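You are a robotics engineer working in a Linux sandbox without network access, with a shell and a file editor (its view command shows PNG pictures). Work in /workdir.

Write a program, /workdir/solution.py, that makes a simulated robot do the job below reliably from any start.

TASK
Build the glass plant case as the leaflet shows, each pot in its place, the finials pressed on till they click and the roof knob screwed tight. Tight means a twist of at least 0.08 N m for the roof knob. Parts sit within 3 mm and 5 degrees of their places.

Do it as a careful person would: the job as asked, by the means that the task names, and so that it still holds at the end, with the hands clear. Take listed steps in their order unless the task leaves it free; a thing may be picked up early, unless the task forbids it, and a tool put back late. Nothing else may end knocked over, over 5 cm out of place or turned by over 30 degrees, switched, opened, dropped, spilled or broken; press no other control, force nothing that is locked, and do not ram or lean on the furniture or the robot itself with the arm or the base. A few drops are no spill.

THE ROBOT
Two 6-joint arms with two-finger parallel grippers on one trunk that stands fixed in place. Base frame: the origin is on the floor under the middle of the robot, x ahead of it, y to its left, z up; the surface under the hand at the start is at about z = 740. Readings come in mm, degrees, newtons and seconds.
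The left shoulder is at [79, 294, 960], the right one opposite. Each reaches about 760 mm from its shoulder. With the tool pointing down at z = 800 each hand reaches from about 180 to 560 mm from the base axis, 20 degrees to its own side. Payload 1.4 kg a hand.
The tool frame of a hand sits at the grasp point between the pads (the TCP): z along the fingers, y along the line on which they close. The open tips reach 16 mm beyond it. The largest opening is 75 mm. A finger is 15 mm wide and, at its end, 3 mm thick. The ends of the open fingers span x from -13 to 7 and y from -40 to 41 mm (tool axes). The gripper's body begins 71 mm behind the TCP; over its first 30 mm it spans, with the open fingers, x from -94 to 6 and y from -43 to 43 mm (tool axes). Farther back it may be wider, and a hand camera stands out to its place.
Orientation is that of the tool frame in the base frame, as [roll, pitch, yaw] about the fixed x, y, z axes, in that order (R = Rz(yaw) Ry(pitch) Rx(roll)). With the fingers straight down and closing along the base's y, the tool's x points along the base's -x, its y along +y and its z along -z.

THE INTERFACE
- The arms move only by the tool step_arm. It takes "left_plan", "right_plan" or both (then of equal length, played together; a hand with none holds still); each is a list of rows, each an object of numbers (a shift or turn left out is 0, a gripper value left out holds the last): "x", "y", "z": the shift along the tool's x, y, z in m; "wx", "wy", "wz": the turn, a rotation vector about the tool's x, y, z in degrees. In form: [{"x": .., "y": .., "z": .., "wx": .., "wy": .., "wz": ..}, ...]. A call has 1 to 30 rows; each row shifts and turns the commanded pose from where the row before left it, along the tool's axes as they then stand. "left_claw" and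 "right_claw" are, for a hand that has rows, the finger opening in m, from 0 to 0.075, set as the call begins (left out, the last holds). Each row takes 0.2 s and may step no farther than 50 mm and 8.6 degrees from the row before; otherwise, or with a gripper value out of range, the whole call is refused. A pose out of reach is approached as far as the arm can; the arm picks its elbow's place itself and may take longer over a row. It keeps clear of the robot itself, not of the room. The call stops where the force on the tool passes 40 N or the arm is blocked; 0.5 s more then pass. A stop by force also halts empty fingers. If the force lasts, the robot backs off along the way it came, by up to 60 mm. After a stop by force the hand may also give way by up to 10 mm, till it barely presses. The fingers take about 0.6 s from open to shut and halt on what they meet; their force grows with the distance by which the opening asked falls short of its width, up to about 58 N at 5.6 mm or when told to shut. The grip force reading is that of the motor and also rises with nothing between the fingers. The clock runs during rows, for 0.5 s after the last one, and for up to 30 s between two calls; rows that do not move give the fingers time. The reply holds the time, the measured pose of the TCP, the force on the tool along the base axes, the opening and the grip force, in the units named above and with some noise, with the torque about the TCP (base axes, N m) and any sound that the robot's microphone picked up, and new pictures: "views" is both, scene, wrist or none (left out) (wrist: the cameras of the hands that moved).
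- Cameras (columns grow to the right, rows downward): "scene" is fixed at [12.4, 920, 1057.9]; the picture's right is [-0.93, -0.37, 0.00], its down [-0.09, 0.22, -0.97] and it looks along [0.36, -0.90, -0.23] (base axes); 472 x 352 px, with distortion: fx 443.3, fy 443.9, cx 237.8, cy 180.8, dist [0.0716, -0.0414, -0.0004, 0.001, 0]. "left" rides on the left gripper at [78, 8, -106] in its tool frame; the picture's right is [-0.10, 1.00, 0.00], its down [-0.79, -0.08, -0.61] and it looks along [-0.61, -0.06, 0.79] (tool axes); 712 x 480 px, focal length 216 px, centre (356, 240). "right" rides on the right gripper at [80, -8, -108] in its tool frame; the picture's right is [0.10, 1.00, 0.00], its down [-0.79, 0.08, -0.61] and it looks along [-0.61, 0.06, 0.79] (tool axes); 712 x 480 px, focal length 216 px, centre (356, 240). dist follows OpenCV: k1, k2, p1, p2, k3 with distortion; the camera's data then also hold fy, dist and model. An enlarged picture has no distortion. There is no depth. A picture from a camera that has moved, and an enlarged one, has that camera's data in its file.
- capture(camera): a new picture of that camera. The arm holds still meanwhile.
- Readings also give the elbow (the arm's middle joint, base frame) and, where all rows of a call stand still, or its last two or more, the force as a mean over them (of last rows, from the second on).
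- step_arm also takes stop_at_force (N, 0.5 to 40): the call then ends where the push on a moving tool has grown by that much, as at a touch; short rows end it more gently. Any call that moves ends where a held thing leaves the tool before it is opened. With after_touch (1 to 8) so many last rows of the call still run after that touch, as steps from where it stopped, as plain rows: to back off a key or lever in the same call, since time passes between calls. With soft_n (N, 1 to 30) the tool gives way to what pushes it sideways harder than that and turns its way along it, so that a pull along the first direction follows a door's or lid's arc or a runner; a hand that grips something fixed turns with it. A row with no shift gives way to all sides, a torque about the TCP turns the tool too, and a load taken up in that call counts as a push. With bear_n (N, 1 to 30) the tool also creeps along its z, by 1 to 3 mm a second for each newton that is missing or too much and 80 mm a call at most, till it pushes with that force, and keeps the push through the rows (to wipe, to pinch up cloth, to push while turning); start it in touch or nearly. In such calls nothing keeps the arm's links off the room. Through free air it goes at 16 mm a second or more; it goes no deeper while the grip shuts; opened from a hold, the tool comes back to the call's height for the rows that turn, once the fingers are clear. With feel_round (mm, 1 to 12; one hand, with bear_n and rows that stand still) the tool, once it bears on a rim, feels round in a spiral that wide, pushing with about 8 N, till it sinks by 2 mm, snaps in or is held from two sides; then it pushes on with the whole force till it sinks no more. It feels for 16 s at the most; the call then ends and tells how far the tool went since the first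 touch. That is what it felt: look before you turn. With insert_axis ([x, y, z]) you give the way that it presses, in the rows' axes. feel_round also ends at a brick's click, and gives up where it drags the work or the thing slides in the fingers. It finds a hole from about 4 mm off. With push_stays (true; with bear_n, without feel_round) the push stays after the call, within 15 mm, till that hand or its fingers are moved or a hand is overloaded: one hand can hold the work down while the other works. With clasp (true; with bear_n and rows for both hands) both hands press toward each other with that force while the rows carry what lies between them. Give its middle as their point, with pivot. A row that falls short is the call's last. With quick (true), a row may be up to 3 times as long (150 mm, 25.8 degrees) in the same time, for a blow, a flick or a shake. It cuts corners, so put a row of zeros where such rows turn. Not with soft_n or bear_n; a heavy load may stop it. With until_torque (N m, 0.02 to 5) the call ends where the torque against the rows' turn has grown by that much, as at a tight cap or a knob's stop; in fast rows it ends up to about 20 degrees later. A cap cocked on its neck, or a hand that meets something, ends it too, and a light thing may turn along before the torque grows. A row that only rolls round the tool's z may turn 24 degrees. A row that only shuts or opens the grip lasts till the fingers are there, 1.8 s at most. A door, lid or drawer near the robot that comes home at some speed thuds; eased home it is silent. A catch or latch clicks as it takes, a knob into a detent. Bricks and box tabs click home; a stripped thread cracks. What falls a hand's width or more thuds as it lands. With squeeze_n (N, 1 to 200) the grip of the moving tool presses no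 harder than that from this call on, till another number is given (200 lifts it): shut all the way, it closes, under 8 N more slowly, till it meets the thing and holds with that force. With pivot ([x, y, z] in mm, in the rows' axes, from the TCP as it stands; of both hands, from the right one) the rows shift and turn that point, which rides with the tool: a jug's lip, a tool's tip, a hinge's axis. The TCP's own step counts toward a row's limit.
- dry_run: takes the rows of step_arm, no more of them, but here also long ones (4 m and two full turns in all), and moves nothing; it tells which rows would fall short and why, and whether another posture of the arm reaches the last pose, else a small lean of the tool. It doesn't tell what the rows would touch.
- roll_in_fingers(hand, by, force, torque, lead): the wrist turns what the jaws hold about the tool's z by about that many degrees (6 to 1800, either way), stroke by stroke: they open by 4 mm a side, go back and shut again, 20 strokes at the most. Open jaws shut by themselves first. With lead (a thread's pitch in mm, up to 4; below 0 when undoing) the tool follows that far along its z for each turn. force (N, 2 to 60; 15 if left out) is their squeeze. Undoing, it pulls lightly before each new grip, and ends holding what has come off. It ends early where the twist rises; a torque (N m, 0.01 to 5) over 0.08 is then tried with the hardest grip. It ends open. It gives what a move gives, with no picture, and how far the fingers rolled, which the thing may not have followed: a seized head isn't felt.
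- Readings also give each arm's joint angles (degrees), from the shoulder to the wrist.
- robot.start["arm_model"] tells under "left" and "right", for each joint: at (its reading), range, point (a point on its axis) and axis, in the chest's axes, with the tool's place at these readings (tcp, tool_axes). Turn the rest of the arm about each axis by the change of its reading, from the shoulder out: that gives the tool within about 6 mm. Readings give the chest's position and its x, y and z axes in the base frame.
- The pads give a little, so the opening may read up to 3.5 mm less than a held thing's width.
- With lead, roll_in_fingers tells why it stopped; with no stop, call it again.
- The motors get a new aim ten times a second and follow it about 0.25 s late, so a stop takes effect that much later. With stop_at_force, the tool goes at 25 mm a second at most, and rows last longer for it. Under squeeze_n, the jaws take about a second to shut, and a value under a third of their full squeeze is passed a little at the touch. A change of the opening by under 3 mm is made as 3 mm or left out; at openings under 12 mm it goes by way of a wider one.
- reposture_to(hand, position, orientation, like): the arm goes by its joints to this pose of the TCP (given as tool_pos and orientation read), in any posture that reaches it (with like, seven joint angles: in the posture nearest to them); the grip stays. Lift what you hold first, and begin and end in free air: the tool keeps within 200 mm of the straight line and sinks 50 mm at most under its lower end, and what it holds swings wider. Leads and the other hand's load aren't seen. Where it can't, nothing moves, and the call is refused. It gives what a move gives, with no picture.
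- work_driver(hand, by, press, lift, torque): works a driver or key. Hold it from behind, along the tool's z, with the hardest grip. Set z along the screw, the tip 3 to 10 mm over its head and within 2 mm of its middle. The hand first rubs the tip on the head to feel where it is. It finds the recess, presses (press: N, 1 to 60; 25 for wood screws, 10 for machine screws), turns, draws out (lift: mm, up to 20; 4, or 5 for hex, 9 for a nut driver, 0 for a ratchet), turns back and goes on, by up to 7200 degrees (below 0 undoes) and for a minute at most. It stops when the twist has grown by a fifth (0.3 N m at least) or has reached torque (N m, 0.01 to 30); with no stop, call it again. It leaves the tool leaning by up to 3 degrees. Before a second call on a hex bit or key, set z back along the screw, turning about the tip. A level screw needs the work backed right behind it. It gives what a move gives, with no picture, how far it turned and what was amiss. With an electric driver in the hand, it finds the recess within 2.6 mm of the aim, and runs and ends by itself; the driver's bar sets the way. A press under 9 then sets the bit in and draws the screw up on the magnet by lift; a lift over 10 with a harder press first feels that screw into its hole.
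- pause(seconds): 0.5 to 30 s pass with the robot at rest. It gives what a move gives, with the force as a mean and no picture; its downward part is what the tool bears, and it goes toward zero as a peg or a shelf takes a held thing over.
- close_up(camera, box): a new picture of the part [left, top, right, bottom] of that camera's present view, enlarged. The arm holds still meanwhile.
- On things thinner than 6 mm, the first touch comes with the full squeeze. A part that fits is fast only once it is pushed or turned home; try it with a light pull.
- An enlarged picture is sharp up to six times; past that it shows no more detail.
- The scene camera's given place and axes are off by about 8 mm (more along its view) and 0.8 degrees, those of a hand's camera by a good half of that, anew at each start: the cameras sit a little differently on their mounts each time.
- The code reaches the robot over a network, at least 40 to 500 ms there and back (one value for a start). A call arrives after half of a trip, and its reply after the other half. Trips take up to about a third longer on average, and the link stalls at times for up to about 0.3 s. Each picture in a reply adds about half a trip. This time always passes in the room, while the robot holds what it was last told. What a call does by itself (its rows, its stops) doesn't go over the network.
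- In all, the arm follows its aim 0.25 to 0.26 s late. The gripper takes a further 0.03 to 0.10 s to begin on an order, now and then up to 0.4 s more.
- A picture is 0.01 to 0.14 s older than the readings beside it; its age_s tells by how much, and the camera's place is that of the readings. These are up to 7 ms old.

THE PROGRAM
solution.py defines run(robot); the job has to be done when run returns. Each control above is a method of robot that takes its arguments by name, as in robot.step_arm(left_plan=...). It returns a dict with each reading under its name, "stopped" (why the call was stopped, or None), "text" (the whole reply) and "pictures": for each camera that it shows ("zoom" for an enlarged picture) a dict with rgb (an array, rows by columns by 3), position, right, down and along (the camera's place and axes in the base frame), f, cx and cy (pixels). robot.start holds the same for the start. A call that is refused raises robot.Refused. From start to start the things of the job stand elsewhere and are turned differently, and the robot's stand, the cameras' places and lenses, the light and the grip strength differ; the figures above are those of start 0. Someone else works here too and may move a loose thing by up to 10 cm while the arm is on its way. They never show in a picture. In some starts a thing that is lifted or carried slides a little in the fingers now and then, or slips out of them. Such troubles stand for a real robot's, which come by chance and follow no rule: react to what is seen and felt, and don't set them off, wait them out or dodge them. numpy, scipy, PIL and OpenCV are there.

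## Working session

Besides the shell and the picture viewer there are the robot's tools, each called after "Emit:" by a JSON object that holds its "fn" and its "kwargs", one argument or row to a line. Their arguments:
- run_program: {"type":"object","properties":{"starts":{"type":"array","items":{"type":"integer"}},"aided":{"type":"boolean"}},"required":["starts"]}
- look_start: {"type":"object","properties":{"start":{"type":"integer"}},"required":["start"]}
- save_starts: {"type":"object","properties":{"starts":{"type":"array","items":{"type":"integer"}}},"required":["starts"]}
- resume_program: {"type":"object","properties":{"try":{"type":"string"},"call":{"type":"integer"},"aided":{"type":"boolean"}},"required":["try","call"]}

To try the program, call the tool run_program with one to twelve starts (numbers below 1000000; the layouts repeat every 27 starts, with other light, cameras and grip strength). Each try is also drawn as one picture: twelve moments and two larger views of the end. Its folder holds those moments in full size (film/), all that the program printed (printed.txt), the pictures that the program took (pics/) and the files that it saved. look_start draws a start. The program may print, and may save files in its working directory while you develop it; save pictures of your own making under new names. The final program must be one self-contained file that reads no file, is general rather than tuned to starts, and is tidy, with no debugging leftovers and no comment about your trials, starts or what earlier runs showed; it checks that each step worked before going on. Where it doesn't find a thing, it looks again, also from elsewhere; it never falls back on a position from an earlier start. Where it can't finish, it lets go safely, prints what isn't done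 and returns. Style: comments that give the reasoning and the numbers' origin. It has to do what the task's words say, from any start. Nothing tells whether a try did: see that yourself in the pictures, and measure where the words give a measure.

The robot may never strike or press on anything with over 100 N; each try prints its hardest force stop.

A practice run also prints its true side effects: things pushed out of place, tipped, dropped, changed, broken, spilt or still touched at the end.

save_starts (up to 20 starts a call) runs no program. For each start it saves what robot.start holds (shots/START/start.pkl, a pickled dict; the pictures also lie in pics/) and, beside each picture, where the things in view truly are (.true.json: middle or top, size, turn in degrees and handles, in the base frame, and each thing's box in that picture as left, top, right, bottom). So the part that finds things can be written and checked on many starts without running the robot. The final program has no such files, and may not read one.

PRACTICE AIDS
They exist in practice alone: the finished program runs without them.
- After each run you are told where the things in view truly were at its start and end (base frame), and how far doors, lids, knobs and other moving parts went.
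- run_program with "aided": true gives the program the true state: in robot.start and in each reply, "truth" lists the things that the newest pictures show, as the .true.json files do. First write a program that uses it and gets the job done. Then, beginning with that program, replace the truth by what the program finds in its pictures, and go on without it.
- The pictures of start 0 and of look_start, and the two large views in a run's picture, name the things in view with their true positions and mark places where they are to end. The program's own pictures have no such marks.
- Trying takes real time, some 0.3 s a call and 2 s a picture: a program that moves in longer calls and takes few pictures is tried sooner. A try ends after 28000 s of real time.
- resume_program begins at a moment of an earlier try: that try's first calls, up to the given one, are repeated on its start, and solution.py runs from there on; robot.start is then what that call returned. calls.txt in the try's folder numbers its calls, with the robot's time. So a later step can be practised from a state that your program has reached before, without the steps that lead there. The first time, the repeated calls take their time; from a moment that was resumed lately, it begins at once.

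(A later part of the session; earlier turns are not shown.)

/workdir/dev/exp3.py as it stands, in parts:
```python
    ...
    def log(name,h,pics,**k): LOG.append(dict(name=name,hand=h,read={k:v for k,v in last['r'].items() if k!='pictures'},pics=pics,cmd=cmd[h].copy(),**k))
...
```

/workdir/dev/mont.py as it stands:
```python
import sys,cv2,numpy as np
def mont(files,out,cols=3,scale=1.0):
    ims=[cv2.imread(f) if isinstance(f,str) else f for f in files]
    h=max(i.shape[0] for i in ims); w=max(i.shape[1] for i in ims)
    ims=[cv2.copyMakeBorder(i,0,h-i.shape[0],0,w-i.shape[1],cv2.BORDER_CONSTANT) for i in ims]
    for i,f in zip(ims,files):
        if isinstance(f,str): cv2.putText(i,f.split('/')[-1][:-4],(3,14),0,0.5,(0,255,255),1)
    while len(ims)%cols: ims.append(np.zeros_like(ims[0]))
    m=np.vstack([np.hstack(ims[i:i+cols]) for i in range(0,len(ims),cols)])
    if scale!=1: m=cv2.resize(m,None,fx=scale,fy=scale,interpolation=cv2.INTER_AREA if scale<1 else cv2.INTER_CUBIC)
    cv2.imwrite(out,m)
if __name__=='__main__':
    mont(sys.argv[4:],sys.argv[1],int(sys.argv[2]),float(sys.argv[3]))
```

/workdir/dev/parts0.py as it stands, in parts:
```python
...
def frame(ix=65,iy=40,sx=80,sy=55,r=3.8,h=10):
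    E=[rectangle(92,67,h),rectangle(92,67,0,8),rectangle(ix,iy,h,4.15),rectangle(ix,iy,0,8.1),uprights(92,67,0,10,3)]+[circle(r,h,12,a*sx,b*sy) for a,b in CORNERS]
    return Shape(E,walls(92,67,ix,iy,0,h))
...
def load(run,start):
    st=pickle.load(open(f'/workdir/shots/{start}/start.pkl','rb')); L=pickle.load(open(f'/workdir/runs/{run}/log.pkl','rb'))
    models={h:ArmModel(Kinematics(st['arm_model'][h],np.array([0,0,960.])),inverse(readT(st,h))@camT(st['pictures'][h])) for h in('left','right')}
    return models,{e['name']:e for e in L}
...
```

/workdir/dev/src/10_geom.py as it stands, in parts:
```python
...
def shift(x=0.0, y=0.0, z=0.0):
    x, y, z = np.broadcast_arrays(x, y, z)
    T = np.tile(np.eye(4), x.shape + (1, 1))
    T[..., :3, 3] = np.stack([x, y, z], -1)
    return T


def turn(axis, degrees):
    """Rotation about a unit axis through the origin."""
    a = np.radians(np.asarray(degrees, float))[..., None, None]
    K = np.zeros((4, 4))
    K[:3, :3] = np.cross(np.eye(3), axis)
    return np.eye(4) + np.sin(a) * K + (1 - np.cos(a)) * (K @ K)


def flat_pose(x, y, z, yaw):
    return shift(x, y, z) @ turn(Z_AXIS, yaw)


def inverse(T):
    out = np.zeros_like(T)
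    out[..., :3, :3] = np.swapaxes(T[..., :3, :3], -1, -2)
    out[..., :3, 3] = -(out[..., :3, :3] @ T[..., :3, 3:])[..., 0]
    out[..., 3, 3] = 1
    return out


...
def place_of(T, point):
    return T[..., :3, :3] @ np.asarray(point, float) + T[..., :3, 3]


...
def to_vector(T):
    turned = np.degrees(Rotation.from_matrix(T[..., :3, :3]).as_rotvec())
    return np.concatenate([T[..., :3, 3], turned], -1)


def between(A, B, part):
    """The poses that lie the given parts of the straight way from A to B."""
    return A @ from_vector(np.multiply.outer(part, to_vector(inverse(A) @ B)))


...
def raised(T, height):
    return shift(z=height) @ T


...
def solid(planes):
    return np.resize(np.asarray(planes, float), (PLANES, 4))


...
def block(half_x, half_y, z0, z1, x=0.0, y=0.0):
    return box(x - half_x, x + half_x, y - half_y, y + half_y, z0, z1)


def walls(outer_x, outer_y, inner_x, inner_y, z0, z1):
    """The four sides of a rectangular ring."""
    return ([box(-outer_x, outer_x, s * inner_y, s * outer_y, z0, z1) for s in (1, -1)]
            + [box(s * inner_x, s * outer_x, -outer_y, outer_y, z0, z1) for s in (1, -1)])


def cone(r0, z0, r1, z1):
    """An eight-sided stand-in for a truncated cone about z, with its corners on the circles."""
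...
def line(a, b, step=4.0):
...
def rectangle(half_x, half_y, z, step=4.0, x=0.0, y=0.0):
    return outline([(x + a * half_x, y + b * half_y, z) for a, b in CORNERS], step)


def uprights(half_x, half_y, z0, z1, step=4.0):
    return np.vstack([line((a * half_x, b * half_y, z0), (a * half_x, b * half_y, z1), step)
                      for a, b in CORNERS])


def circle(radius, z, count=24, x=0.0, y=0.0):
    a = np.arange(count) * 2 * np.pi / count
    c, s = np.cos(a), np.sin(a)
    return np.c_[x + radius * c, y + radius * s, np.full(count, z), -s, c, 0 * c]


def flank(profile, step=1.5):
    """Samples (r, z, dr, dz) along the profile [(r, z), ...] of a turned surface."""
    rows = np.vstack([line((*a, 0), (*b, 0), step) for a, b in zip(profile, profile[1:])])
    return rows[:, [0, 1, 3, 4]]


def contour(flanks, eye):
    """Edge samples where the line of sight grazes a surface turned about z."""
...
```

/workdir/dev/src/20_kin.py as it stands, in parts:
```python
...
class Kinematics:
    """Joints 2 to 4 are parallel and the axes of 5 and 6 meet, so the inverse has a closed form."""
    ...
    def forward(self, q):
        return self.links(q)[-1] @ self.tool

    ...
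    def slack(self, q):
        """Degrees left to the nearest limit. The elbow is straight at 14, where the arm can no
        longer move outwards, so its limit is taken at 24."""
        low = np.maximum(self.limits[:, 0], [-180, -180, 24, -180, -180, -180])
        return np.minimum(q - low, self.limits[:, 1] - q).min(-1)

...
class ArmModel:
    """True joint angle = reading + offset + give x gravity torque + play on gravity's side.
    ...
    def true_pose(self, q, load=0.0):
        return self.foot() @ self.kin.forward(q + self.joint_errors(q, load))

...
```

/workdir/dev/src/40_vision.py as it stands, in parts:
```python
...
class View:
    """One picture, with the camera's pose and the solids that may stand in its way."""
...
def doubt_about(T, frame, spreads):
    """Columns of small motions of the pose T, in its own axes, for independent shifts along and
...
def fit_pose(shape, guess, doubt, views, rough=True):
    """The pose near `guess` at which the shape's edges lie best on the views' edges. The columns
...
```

View /workdir/pics/m.png

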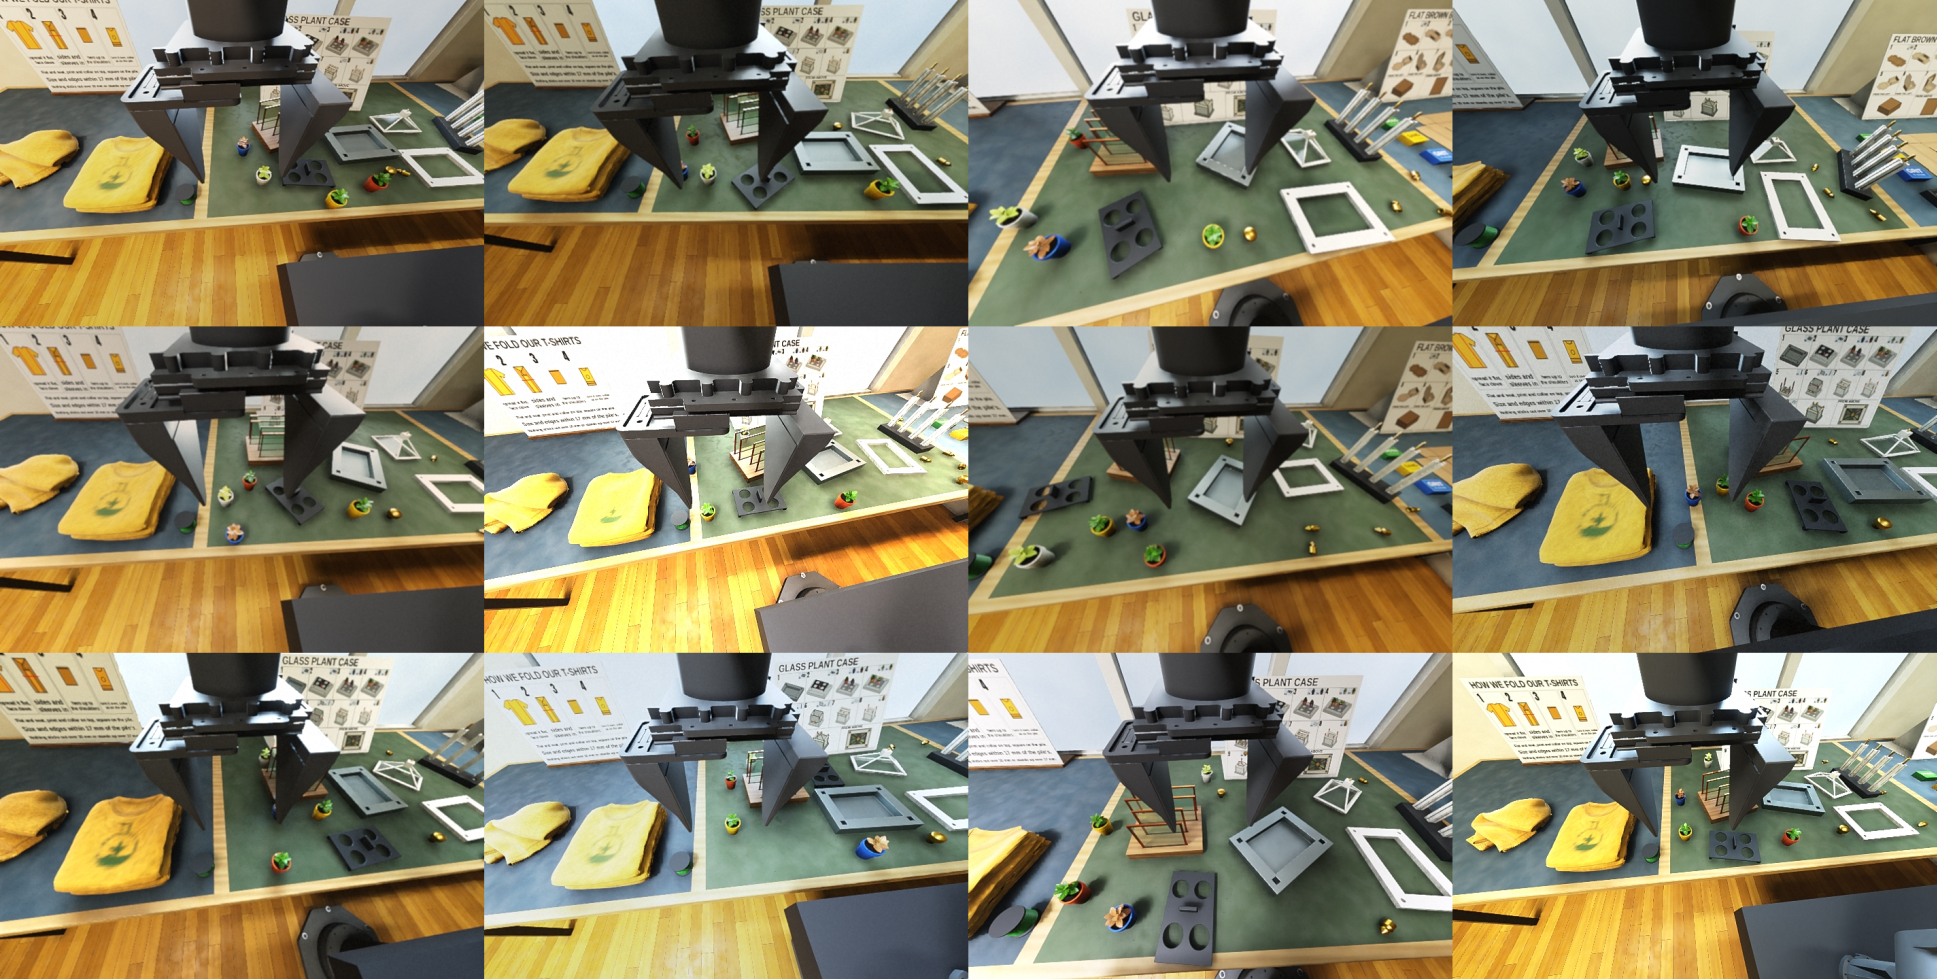

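```bash
cd /workdir; cat > dev/src/30_parts.py <<'E'


# ---------------------------------------------------------------------------------------------
# The parts and the hand. Sizes were measured in close-up pictures. A part's origin is the middle
# of its foot, with z up and x along its long side.
# ---------------------------------------------------------------------------------------------

TABLE = 740.0


class Shape:
    """Edges to see a thing by, and solids to keep clear of; `opaque` are those that hide edges."""

    def __init__(self, edges, solids, flanks=None, opaque=None):
        self.edges = np.vstack(edges)
        self.solids = np.array(solids)
        self.opaque = self.solids if opaque is None else np.reshape(opaque, (-1, PLANES, 4))
        self.flanks = flanks

    def edges_from(self, eye):
        if self.flanks is None:
            return self.edges
        return np.vstack([self.edges, contour(self.flanks, eye)])


def slab_edges(half_x, half_y, z0, z1):
    return [rectangle(half_x, half_y, z1), rectangle(half_x, half_y, z0, 8),
            uprights(half_x, half_y, z0, z1)]


SOCKETS = [(80 * a, 55 * b) for a, b in CORNERS]
GRID_HOLES = [(36 * a, 22 * b) for a, b in CORNERS]


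def plinth_shape():
    edges = slab_edges(98, 73, 0, 24) + [rectangle(71.2, 46.1, 24), rectangle(71.2, 46.1, 6, 7)]
    edges += [rectangle(6.26, 6.26, 24, 2.5, x, y) for x, y in SOCKETS]
    return Shape(edges, walls(98, 73, 71.2, 46.1, 0, 24) + [block(98, 73, 0, 6)])


def grid_shape():
    edges = [rectangle(69.5, 44.5, 14), rectangle(69.5, 44.5, 11, 10), rectangle(2.8, 16, 36, 3),
             uprights(2.8, 16, 14, 36)] + [circle(17, 14, 24, x, y) for x, y in GRID_HOLES]
    return Shape(edges, [block(69.5, 44.5, 11, 14), block(2.8, 16, 14, 36)])


def pot_shape():
    body = [cone(12.5, 0, 17, 29), cone(19, 29, 19, 38)]
    return Shape([circle(19, 38, 36), circle(16, 38, 24), circle(19, 29, 24), circle(12.5, 0, 16)],
                 body + [cone(15, 38, 15, 66)],
                 np.vstack([flank([(12.5, 0), (17, 29)], 3), flank([(19, 29), (19, 38)], 3)]),
                 opaque=body + [cone(11, 46, 11, 62)])


def post_shape():
    edges = [uprights(8, 8, 17, 127), uprights(6, 6, 2, 17, 3), rectangle(6, 6, 0, 3)]
    opaque = [block(4, 4, 17, 127), block(6, 6, 0, 17), cone(2.95, 127, 2.95, 145)]
    for a, b in CORNERS:
        edges += [line((8 * a, 1.95 * b, 17), (8 * a, 1.95 * b, 120), 8),
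                  line((1.95 * a, 8 * b, 17), (1.95 * a, 8 * b, 120), 8),
                  rectangle(2.3, 2.3, 127, 1.5, 5.7 * a, 5.7 * b),
                  line((8 * a, 1.95 * b, 17), (8 * a, 8 * b, 17), 1.5),
                  line((1.95 * a, 8 * b, 17), (8 * a, 8 * b, 17), 1.5)]
        opaque += [box(1.95 * a, 8 * a, 1.95 * b, 8 * b, 17, 120),
                   box(3.4 * a, 8 * a, 3.4 * b, 8 * b, 120, 127)]
    return Shape(edges, [block(8, 8, 0, 127), block(3, 3, 127, 148)],
                 flank([(2.95, 127), (2.95, 145), (1.2, 148)]), opaque)


def pane_shape(half):
    inner = half - 4.5  # the glass has a red-brown border
    edges = [rectangle(half, 1.5, 108, 3), rectangle(half, 1.5, 0, 6), uprights(half, 1.5, 0, 108),
             uprights(inner, 1.5, 4.5, 103.5, 6)]
    edges += [line((-inner, y, z), (inner, y, z), 6) for y in (1.5, -1.5) for z in (4.5, 103.5)]
    border = [block(half, 1.5, 103.5, 108), block(half, 1.5, 0, 4.5)]
    border += [box(s * half, s * inner, -1.5, 1.5, 0, 108) for s in (1, -1)]
    return Shape(edges, [block(half, 1.5, 0, 108)], opaque=border)


def frame_shape():
    edges = slab_edges(92, 67, 0, 10) + [rectangle(67.9, 42.9, 10), rectangle(67.9, 42.9, 0, 8)]
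    return Shape(edges + [circle(3.5, 10, 12, x, y) for x, y in SOCKETS],
                 walls(92, 67, 67.9, 42.9, 0, 10))


def roof_shape():
    edges = [rectangle(72, 47, 9), rectangle(72, 47, 6, 8), rectangle(63, 38, 9),
             rectangle(10, 10, 61, 2), uprights(10, 10, 47, 61, 2)]
    rim, hub = walls(72, 47, 63, 38, 6, 9), block(10, 10, 45, 61)
    ribs = [bar((64 * a, 39 * b, 9), (8 * a, 8 * b, 47), 1.5) for a, b in CORNERS]
    slopes = np.array([[38, 0, 56, -3090], [-38, 0, 56, -3090], [0, 38, 31, -1870], [0, -38, 31, -1870],
                       [0, 0, -1, 0], [0, 0, 1, -47], [1, 0, 0, -72], [-1, 0, 0, -72],
                       [0, 1, 0, -47], [0, -1, 0, -47]], float)
    glass = solid(slopes / norm(slopes[:, :3], axis=1, keepdims=True))
    return Shape(edges, [block(72, 47, 6, 9), glass, hub, block(3, 3, 61, 71)],
                 flank([(2.9, 61), (2.9, 70)]), rim + ribs + [hub])


def turned_shape(profile, circles):
    solids = [cone(*a, *b) for a, b in zip(profile, profile[1:]) if a[1] < b[1]]
    flanks = np.vstack([flank([a, b], 1.0) for a, b in zip(profile, profile[1:]) if a[1] < b[1]])
    return Shape([circle(r, z, int(3 * r)) for r, z in circles], solids, flanks)


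def holder_shape(half_x, half_y, height):
    return Shape(slab_edges(half_x, half_y, 0, height), [block(half_x, half_y, 0, height)])


PLINTH, GRID, POT, POST = plinth_shape(), grid_shape(), pot_shape(), post_shape()
LONG_PANE, SHORT_PANE = pane_shape(75.5), pane_shape(50.5)
FRAME, ROOF = frame_shape(), roof_shape()
FINIAL = turned_shape([(8, 0), (8, 15), (3.5, 19.5), (6, 24), (0.3, 34)], [(8, 0), (3.2, 0)])
KNOB = turned_shape([(7, 0), (7, 9), (12, 11), (12, 19), (9, 22)], [(7, 0), (12, 11), (12, 19)])
STAND, RACK = holder_shape(91, 29, 23), holder_shape(87, 71, 22.5)

# Cross-sections of a finger from its tip back: z, x of its back, thickness. Its front is at x = 6.3.
FINGER = np.array([(15.5, -6, 2.8), (-12, -28, 7.6), (-42, -58, 20), (-62, -90, 30), (-73, -90, 30)])


def finger_shape(width):
    """The fingers' edges that the hand's own camera sees, in the tool frame."""
    edges = np.vstack([line((6.2, 2.66, 14.7), (6.2, 7.52, -12.2), 1.7),
                       line((6.2, 7.52, -12.2), (6.2, 20.06, -42), 2.5),
                       line((6.2, 0.05, 14.7), (-5.8, 0.05, 15), 1.3),
                       line((-5.8, 0.05, 15), (-28, 0.38, -12), 2.5),
                       line((6.2, 0.3, 14.7), (6.2, 2.6, 14.7), 0.7)])
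    edges[:, 1] += width / 2
    return Shape([edges, edges * [1, -1, 1, 1, -1, 1]], [], opaque=[])


def hand_solids(width):
    """What the hand hides from its own camera."""
    solids = [box(-94, 8, -50, 50, -101, -71), block(30, 30, -200, -100, x=-44)]
    for (z0, x0, u0), (z1, x1, u1) in zip(FINGER, FINGER[1:]):
        back, thick = (x1 - x0) / (z1 - z0), (u1 - u0) / (z1 - z0)
        for s in (1, -1):
            planes = np.array([[1, 0, 0, -6.3], [-1, 0, back, x0 - back * z0], [0, -s, 0, width / 2],
                               [0, s, -thick, thick * z0 - u0 - width / 2], [0, 0, 1, -z0], [0, 0, -1, z1]])
            solids.append(solid(planes / norm(planes[:, :3], axis=1, keepdims=True)))
    return np.array(solids)
E
cat > dev/src/50_arm.py <<'E'


# ---------------------------------------------------------------------------------------------
# Moving and looking with one arm
# ---------------------------------------------------------------------------------------------

def camera_pose(picture):
    T = shift(*picture["position"])
    axes = np.array([picture["right"], picture["down"], picture["along"]]).T
    T[:3, :3] = Rotation.from_matrix(axes).as_matrix()
    return T


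class Arm:
    """Poses given to and by this class are true poses; joint angles are readings."""

    def __init__(self, robot, hand):
        self.robot, self.hand = robot, hand
        self.side = 1 if hand == "left" else -1
        self.kin = Kinematics(robot.start["arm_model"][hand], np.array(robot.start["chest position"]))
        self.note(robot.start)
        mount = inverse(self.kin.forward(self.q)) @ camera_pose(robot.start["pictures"][hand])
        self.model = ArmModel(self.kin, mount)
        self.load = 0.0

    def note(self, reply):
        read = shift(*reply[self.hand + "_tool_pos"])
        read[:3, :3] = Rotation.from_euler("xyz", reply[self.hand + "_orientation"], degrees=True).as_matrix()
        self.q = self.kin.joints_for(read)
        self.width = reply[self.hand + "_width"]
        self.force = np.array(reply[self.hand + "_ft_force"])
        self.reply = reply

    @property
    def pose(self):
        return self.model.true_pose(self.q, self.load)

    def joints_for(self, T):
        return self.model.joints_for(T, self.load)

    def play(self, rows, opening=None, **options):
        """Sends rows of (shift in mm, turn in degrees). Says whether the robot stopped them."""
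        keys = ("x", "y", "z", "wx", "wy", "wz")
        plan = [dict(zip(keys, map(float, np.multiply(row, [1e-3] * 3 + [1] * 3)))) for row in rows]
        if opening is not None:
            options[self.hand + "_claw"] = float(np.clip(opening, 0, 75)) / 1000
        for first in range(0, len(plan), 30):
            self.note(self.robot.step_arm(**{self.hand + "_plan": plan[first:first + 30]}, **options))
            if self.reply["stopped"]:
                return True
        return False

    def follow(self, postures, stride=40.0, **options):
        """Passes through these postures, at up to `stride` mm a row, easing in and out. The rows are
        reckoned from the measured pose, so the command keeps whatever lead it has over the arm."""
        corners = np.vstack([self.q, postures])
        fine = np.vstack([np.linspace(a, b, 12, endpoint=False) for a, b in zip(corners, corners[1:])]
                         + [corners[-1:]])
        poses = self.kin.forward(fine)
        distance, angle = gap(poses[:-1], poses[1:])
        way = np.r_[0, np.cumsum(np.maximum(distance, 5.5 * angle))] / stride
        count = int(np.ceil(way[-1] + 1.0)) if way[-1] > 0.3 else 1
        speeds = np.minimum(np.minimum(np.arange(count), np.arange(count)[::-1]) / 2 + 0.5, 1)
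        marks = np.r_[0, np.cumsum(speeds)] / speeds.sum() * way[-1]
        poses = self.kin.forward(np.transpose([np.interp(marks, way, joint) for joint in fine.T]))
        return self.play([*to_vector(inverse(poses[:-1]) @ poses[1:]), np.zeros(6)], **options)

    def slide(self, goal, stride=25.0, **options):
        """Moves the tool straight to the goal."""
        parts = np.linspace(0, 1, 2 + int(gap(self.pose, goal)[0] / 12))[1:]
        return self.follow(self.joints_for(between(self.pose, goal, parts)), stride, **options)

    def settle(self, goal, within=0.4):
        """Corrects what the joints' friction leaves of the way, until the TCP is this near."""
        for _ in range(5):
            distance, angle = gap(self.pose, goal)
            if distance < within and angle < within:
                break
            self.slide(goal)

    def set_fingers(self, opening, **options):
        self.play([np.zeros(6)], opening, **options)

    def view(self, point=None, radius=0.0, blockers=()):
        """A new picture: whole, or enlarged to `radius` mm round a point."""
        if point is None:
            picture = self.robot.capture(camera=self.hand)["pictures"][self.hand]
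        else:
            whole = self.robot.start["pictures"][self.hand]
            size = np.array(whole["rgb"].shape[1::-1], float)
            seen = place_of(inverse(self.pose @ self.model.mount()), point)
            depth = max(seen[2], 30)
            half = size / 2 * np.clip(2 * radius * whole["f"] / depth / size[1], 1 / 6, 1)
            middle = np.clip(seen[:2] / depth * whole["f"] + size / 2, half, size - half)
            corners = [float(c) for c in (*(middle - half), *(middle + half))]
            picture = self.robot.close_up(camera=self.hand, box=corners)["pictures"]["zoom"]
        self.q = self.kin.joints_for(camera_pose(picture) @ inverse(self.model.given_mount))
        own = hand_solids(self.width) @ inverse(self.pose)
        return View(picture, self.pose @ self.model.mount(), [*own, *blockers])
E
cat > dev/build.py <<'E'
"""python3 dev/build.py [extra files...] : concatenates dev/src/[0-8]*.py and the extras into solution.py"""
import glob,sys
files=sorted(glob.glob('/workdir/dev/src/[0-8]*.py'))+sys.argv[1:]
open('/workdir/solution.py','w').write(''.join(open(f).read() for f in files))
compile(open('/workdir/solution.py').read(),'solution.py','exec')
E
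cat > dev/x1.py <<'E'

import pickle,time,os
np.set_printoptions(precision=2,suppress=True,linewidth=200)
DOWN=turn(Y_AXIS,180)
def tool(p,yaw=0,tilt=0,side=0): return shift(*p)@turn(Z_AXIS,yaw)@turn(Y_AXIS,-tilt)@turn(X_AXIS,side)@DOWN
G=flat_pose(328.9,-8.73,740,-92.02)@inverse(flat_pose(337,0,740,-90))
LOG=[]
def snap(arm,name,p=None,r=0):
    v=arm.view(p,r); LOG.append(dict(name=name,rgb=v.rgb,f=v.f,centre=v.centre,pose=v.pose,blockers=v.blockers,tool=arm.pose,width=arm.width)); return v
def go(arm,T,**k):
    q=arm.joints_for(T); assert arm.kin.slack(q)>0,(q,T[:3,3]); return arm.follow([q],**k)
def run(robot):
    try: main(robot)
    finally: pickle.dump(LOG,open('log.pkl','wb'))
def main(robot):
    L,R=Arm(robot,'left'),Arm(robot,'right')
    try: E=pickle.load(open('/workdir/dev/err3.pkl','rb')); print('can read')
    except Exception as e: print(e); E=ERR
    L.model.errors,R.model.errors=np.array(E['left']),np.array(E['right'])
    go(R,tool([300,-420,1000]))
    # servo behaviour
    rng=np.random.default_rng(0)
    for p in ([330,100,900],[420,60,930]):
        T=tool(p,-30,15); go(L,T); print('arrive',to_vector(T@inverse(L.pose))[3:],T[:3,3]-L.pose[:3,3])
        for k in range(3):
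            T=shift(*rng.uniform(-2,2,3))@T
            out=[]
            for i in range(4): L.slide(T); out.append(np.r_[T[:3,3]-L.pose[:3,3],gap(T,L.pose)[1]])
            print(*out)
        for dz in (-4,-8,-16):
            L.slide(raised(T,dz),5); print('down',dz,raised(T,dz)[:3,3]-L.pose[:3,3],L.force)
    # plinth
    P=G@flat_pose(337,0,740,-90)
    T=P@tool([-84.6,0,24],180,0); print(T)
    T=P@tool([0,-59.5,24],0,0)
    if L.kin.slack(L.joints_for(T))<5: T=P@tool([0,-59.5,24],180,0)
    go(L,raised(T,80),opening=45); v=snap(L,'pl',P[:3,3],110)
    f=fit_pose(PLINTH,P,doubt_about(P,v.pose,[2,2,2,.5,.5,.5]),[v]); print(f.share,to_vector(inverse(P)@f.pose))
    T=f.pose@inverse(P)@T
    L.slide(T); L.settle(T); L.set_fingers(0); print(L.reply['text']); print(L.width,L.force,T[:3,3]-L.pose[:3,3])
    for dz in (3,6,12):
        L.slide(raised(T,dz),5); print('lift',dz,raised(T,dz)[:3,3]-L.pose[:3,3],L.force,L.reply['left_ft_torque'],L.width)
    v=snap(L,'pl2',P[:3,3],110); g=raised(f.pose,12); f=fit_pose(PLINTH,g,np.diag([3,3,6,3,3,3]),[v]); print(f.share,to_vector(inverse(g)@f.pose))
    T2=shift(-70,0,0)@T@turn(Z_AXIS,0)
    T2=shift(60,20,0)@T
    L.slide(raised(T2,12),10); print(L.reply['text']); L.slide(T2,4); L.set_fingers(45); L.slide(raised(T2,100))
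    snap(L,'pl3')
    # stiffness: press on the mat
    T=tool([270,60,740+15+4],0,0); go(L,raised(T,100),opening=0); L.slide(T); L.settle(T)
    for i in range(9):
        st=L.play([[0,0,2,0,0,0],np.zeros(6),np.zeros(6)]); print('press',2*i+2,L.pose[:3,3]-T[:3,3],L.force,st)
        if st or L.force[2]>25: break
    L.play([[0,0,-25,0,0,0]]*4)
    # push the rack
    K=G@flat_pose(455,235.5,740,-96)
    T=K@tool([0,-71-12,740*0+15+6],0,0)
    if L.kin.slack(L.joints_for(T))<5: T=K@tool([0,-71-12,21],180,0)
    go(L,raised(T,170)); snap(L,'rack0',K[:3,3],130); L.slide(T); L.settle(T)
    for i in range(10):
        st=L.play([np.r_[3*T[:3,:3].T@K[:3,1],0,0,0],np.zeros(6),np.zeros(6)]); print('push rack',3*i+3,L.pose[:3,3]-T[:3,3],L.force,st)
        if st or norm(L.force)>22: break
    L.slide(T); L.slide(raised(T,170)); snap(L,'rack1',K[:3,3],130)
    go(L,tool([250,450,1020]))
    # a post
    P=G@flat_pose(454,-349,745,-102)
    T=P@tool([0,0,112],90,25)
    go(R,T@shift(z=-70),opening=40); v=snap(R,'post',place_of(P,(0,0,70)),80)
    f=fit_pose(POST,P,np.diag([2,2,.7,1,1,2]),[v]); print(f.share,f.count,to_vector(inverse(P)@f.pose))
    P=f.pose; T=P@tool([0,0,112],90,25); R.slide(T); R.settle(T); R.set_fingers(0); print('post',R.width,R.force)
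    R.slide(raised(T,35),8); print(R.force)
    hold=inverse(T)@P
    snap(R,'held',place_of(R.pose@hold,(0,0,10)),25); snap(R,'held2',place_of(R.pose@hold,(0,0,60)),90)
    T=tool([330,-80,1010],20,25); go(R,raised(R.pose,60)); go(R,T)
    foot=place_of(R.pose@hold,(0,0,10)); print(foot)
    for i,TL in enumerate([tool([foot[0]-20,foot[1]+130,foot[2]+10],-80,62),tool([foot[0]-30,foot[1]+110,foot[2]+40],-70,35)]):
        go(L,TL,opening=75); snap(L,f'tenon{i}',foot,22); snap(L,f'top{i}',place_of(R.pose@hold,(0,0,128)),25)
E
python3 - <<'E'
import pickle
e=pickle.load(open('/workdir/dev/err3.pkl','rb'))
open('/workdir/dev/x_err.py','w').write('\nERR='+repr({k:[float(x) for x in v] for k,v in e.items()})+'\n')
E
python3 dev/build.py dev/x_err.py dev/x1.py
```

```text
(no output)
```

Emit:
{"fn": "run_program", "kwargs": {
  "starts": [3]
}}

```text
start 3: the program ran to its end; ended at 144 s after 97 calls; force stops 5, the hardest at 50 N; side effects: case post0 is still touched; picture: runs/008_start3/film.png
truly, at the start (base frame, mm): case plinth middle [337.0, 0.0, 752.0], turned -90.0 degrees; pot grid middle [256.0, 202.0, 758.0], turned 117.0 degrees; orange thumb pot middle [266.0, 353.0, 773.0], turned -4.0 degrees; blue thumb pot middle [333.0, 416.0, 773.0], turned -17.0 degrees; yellow thumb pot middle [218.0, 415.0, 773.0], turned -28.0 degrees; white thumb pot middle [439.0, 394.0, 773.0], turned 33.0 degrees; corner post middle [454.0, -349.0, 819.0], turned -102.0 degrees; corner post middle [499.0, -358.0, 819.0], turned -102.0 degrees; corner post middle [544.0, -368.0, 819.0], turned -102.0 degrees; corner post middle [589.0, -377.0, 819.0], turned -102.0 degrees; short pane middle [401.0, 241.0, 799.0], turned -96.0 degrees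; short pane middle [437.0, 237.0, 799.0], turned -96.0 degrees; long pane middle [473.0, 234.0, 799.0], turned -96.0 degrees; long pane middle [509.0, 230.0, 799.0], turned -96.0 degrees; top frame middle [266.0, -230.0, 745.0], turned -94.0 degrees; glazed roof middle [432.0, -225.0, 775.0], turned -90.0 degrees
truly, at the end (base frame, mm): case plinth middle [388.0, 19.0, 752.0], turned -91.0 degrees; pot grid middle [256.0, 202.0, 758.0], turned 117.0 degrees; orange thumb pot middle [266.0, 353.0, 773.0], turned -4.0 degrees; blue thumb pot middle [333.0, 416.0, 773.0], turned -17.0 degrees; yellow thumb pot middle [218.0, 415.0, 773.0], turned -28.0 degrees; white thumb pot middle [439.0, 394.0, 773.0], turned 33.0 degrees; corner post middle [344.0, -72.0, 973.0], turned -68.0 degrees; corner post middle [499.0, -358.0, 819.0], turned -102.0 degrees; corner post middle [544.0, -368.0, 819.0], turned -102.0 degrees; corner post middle [589.0, -377.0, 819.0], turned -102.0 degrees; short pane middle [420.0, 244.0, 799.0], turned -95.0 degrees; short pane middle [450.0, 241.0, 799.0], turned -95.0 degrees; long pane middle [492.0, 238.0, 799.0], turned -95.0 degrees; long pane middle [522.0, 235.0, 799.0], turned -95.0 degrees; top frame middle [266.0, -230.0, 745.0], turned -94.0 degrees; glazed roof middle [432.0, -225.0, 775.0], turned -90.0 degrees
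.01 -0.06  0.01]
clock: 56.8
left_tool_pos: [278.3, 2.8, 763.7]
left_orientation: [-178.0, 0.6, 88.9]
left_ft_force: [-1.7, 0.9, 0.2]
left_mean force: [-0.95, 0.33, 0.05]
left_ft_torque: [-0.06, -0.25, 0.01]
left_width: 26.9
left_gripper_force: 54.2
left_joint angles: [56.7, 43.7, 0.0, 95.7, 41.3, 88.0, -34.5]
left_elbow: [171.0, 130.9, 1150.9]
right_tool_pos: [325.9, -420.6, 1002.5]
right_orientation: [-177.8, 4.6, -174.9]
right_ft_force: [-0.1, 0.4, 0.3]
right_mean force: [0.19, -0.17, -0.25]
right_ft_torque: [0.03, -0.01, -0.01]
right_width: 75.0
right_gripper_force: 0.0
right_joint angles: [-20.7, 8.3, 0.0, 89.9, 76.6, 90.0, -25.7]
right_elbow: [115.2, -321.0, 1221.0]
left joints allow a turn about the tool's z of: [80.0, -160.0]
chest position: [0.1, -0.2, 959.9]
chest axes: [[1.0, 0.0, 0.0], [0.0, 1.0, 0.0], [0.0, 0.0, 1.0]]
26.9 [-1.7  0.9  0.2] [-0.13 -1.05  1.12]
lift 3 [ 0.3  -0.33  2.96] [-4.1  7.2 -9.9] [-0.13, -0.4, -0.06] 26.9
lift 6 [ 0.63 -0.15  4.84] [  2.4  -3.  -18.5] [0.53, 0.18, 0.0] 26.9
lift 12 [ 2.47 -0.41  4.32] [  3.4   0.4 -24.8] [0.39, 0.9, -0.02] 26.9
0.9386973180076629 [ 0.98 -2.83 -5.22 -2.04  0.01 -0.67]
clock: 64.7
left_tool_pos: [318.1, 15.4, 780.0]
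left_orientation: [-173.4, 3.3, 89.9]
left_ft_force: [-2.4, -4.3, -17.0]
left_ft_torque: [-0.17, 0.28, -0.11]
left_width: 27.0
left_gripper_force: 54.1
left_joint angles: [49.0, 44.9, 0.0, 88.7, 48.3, 82.8, -41.4]
left_elbow: [195.0, 143.9, 1147.0]
right_tool_pos: [325.9, -420.6, 1002.5]
right_orientation: [-177.8, 4.6, -174.9]
right_ft_force: [0.3, 0.4, 0.5]
right_ft_torque: [0.03, 0.01, 0.02]
right_width: 75.0
right_gripper_force: 0.1
right_joint angles: [-20.7, 8.3, 0.0, 89.9, 76.6, 90.0, -25.7]
right_elbow: [115.2, -321.0, 1221.0]
left joints allow a turn about the tool's z of: [70.0, -160.0]
chest position: [0.1, -0.2, 959.9]
chest axes: [[1.0, 0.0, 0.0], [0.0, 1.0, 0.0], [0.0, 0.0, 1.0]]
press 2 [ 0.2  -0.24 -1.67] [ 0.5 -0.6  1.2] False
press 4 [ 0.47  0.76 -3.08] [-1.5 -0.7  3.1] False
press 6 [ 0.28  0.77 -3.39] [-2.   1.6  7.2] False
press 8 [-0.15  0.18 -3.8 ] [-0.7  0.9 10.6] False
press 10 [-0.95  0.11 -4.21] [ 2.9 -0.9 16.7] False
press 12 [-0.83  0.22 -4.44] [ 0.7  1.9 19.2] False
press 14 [-1.02  0.32 -4.76] [ 1.4  2.5 23.2] False
press 16 [-2.3   1.88 -5.73] [ 2.4  1.1 26.6] False
push rack 3 [15.46  9.91 11.49] [-7.8 -1.6 34.8] False
0.8559670781893004 208 [ 0.53 -0.69  0.47 -0.14 -0.11  0.57]
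post 15.4 [ 0.5 -0.2  0. ]
[-0.2  0.7 -1. ]
[333.18 -81.44 909.57]
```

```bash
cd /workdir; head -40 runs/008_start3/printed.txt | cut -c1-220; cut -c1-200 runs/008_start3/calls.txt | sed -n '55,90p'; python3 - <<'E'
import sys; sys.path.insert(0,'/workdir/dev')
import cv2,pickle
from mont import mont
L=pickle.load(open('/workdir/runs/008_start3/log.pkl','rb'))
print([e['name'] for e in L])
mont([e['rgb'][:,:,::-1] for e in L],'/workdir/pics/m.png',4,.68)
E
```

```text
can read
arrive [-0.03 -0.16 -0.28] [0.7  0.09 1.29]
[-0.23 -0.48 -0.66  0.12] [-0.69  0.45 -0.35  0.21] [ 0.65 -0.52  1.03  0.27] [ 0.21  0.41 -0.17  0.4 ]
[-0.47  0.33 -0.21  0.25] [-0.47  0.33 -0.31  0.25] [-0.29  0.    0.07  0.17] [ 0.17 -0.64  0.29  0.4 ]
[-0.27  0.24 -0.95  0.35] [-0.51 -0.16  0.55  0.25] [ 0.39 -0.1   0.84  0.17] [ 0.39 -0.1   0.55  0.06]
down -4 [-0.79  0.74 -2.15] [ 1.5 -0.2 -0.2]
down -8 [ 1.38 -0.77 -0.14] [-0.1  0.5  0.3]
down -16 [ 0.43  0.15 -0.41] [-0.7  0.4  0.7]
arrive [-0.15  0.07 -0.13] [-0.32 -0.49  2.62]
[-0.55  0.83 -0.55  0.36] [0.3  0.19 0.25 0.25] [-0.18  0.23 -0.77  0.08] [-0.18  0.23 -0.77  0.08]
[-0.18 -0.28 -0.25  0.2 ] [-0.18 -0.27 -0.25  0.18] [-0.41 -0.59  0.48  0.22] [0.16 0.9  0.19 0.28]
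[ 0.03 -0.67  0.52  0.5 ] [ 1.35 -0.13  0.31  0.18] [-1.38  1.07 -0.67  0.15] [ 0.8  -0.94  1.33  0.3 ]
down -4 [-0.89 -0.78 -2.08] [-1.5  0.9  0.1]
down -8 [0.74 1.07 0.02] [ 0.8 -0.5  1.2]
down -16 [ 0.47 -0.6   0.82] [-0.4  0.2  0.4]
[[ -0.04  -1.     0.   331.88]
 [ -1.     0.04   0.    75.82]
 [ -0.     0.    -1.   764.  ]
 [  0.     0.     0.     1.  ]]
0.9936708860759493 [-0.13  0.71 -0.17  0.01 -0.06  0.01]
clock: 56.8
left_tool_pos: [278.3, 2.8, 763.7]
left_orientation: [-178.0, 0.6, 88.9]
left_ft_force: [-1.7, 0.9, 0.2]
left_mean force: [-0.95, 0.33, 0.05]
left_ft_torque: [-0.06, -0.25, 0.01]
left_width: 26.9
left_gripper_force: 54.2
left_joint angles: [56.7, 43.7, 0.0, 95.7, 41.3, 88.0, -34.5]
left_elbow: [171.0, 130.9, 1150.9]
right_tool_pos: [325.9, -420.6, 1002.5]
right_orientation: [-177.8, 4.6, -174.9]
right_ft_force: [-0.1, 0.4, 0.3]
right_mean force: [0.19, -0.17, -0.25]
right_ft_torque: [0.03, -0.01, -0.01]
right_width: 75.0
right_gripper_force: 0.0
right_joint angles: [-20.7, 8.3, 0.0, 89.9, 76.6, 90.0, -25.7]
right_elbow: [115.2, -321.0, 1221.0]
left joints allow a turn about the tool's z of: [80.0, -160.0]
55 79.2 s step_arm
56 80.6 s step_arm
57 82.0 s step_arm
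58 83.5 s step_arm
59 84.8 s step_arm
60 86.3 s step_arm
61 87.7 s step_arm
62 89.2 s step_arm
63 90.5 s step_arm
64 92.1 s step_arm
65 96.1 s step_arm
66 96.4 s close_up
67 99.1 s step_arm
68 101.2 s step_arm
69 102.5 s step_arm
70 103.7 s step_arm
71 105.3 s step_arm
72 106.9 s step_arm
73 108.4 s step_arm
74 109.6 s step_arm
75 112.2 s step_arm
76 112.5 s close_up
77 116.6 s step_arm
78 118.8 s step_arm
79 119.0 s close_up
80 121.0 s step_arm
81 122.2 s step_arm
82 123.3 s step_arm
83 124.5 s step_arm
84 125.7 s step_arm
85 126.9 s step_arm
86 128.5 s step_arm
87 130.7 s step_arm
88 131.0 s close_up
89 131.4 s close_up
90 133.1 s step_arm
['pl', 'pl2', 'pl3', 'rack0', 'rack1', 'post', 'held', 'held2', 'tenon0', 'top0', 'tenon1', 'top1']
```

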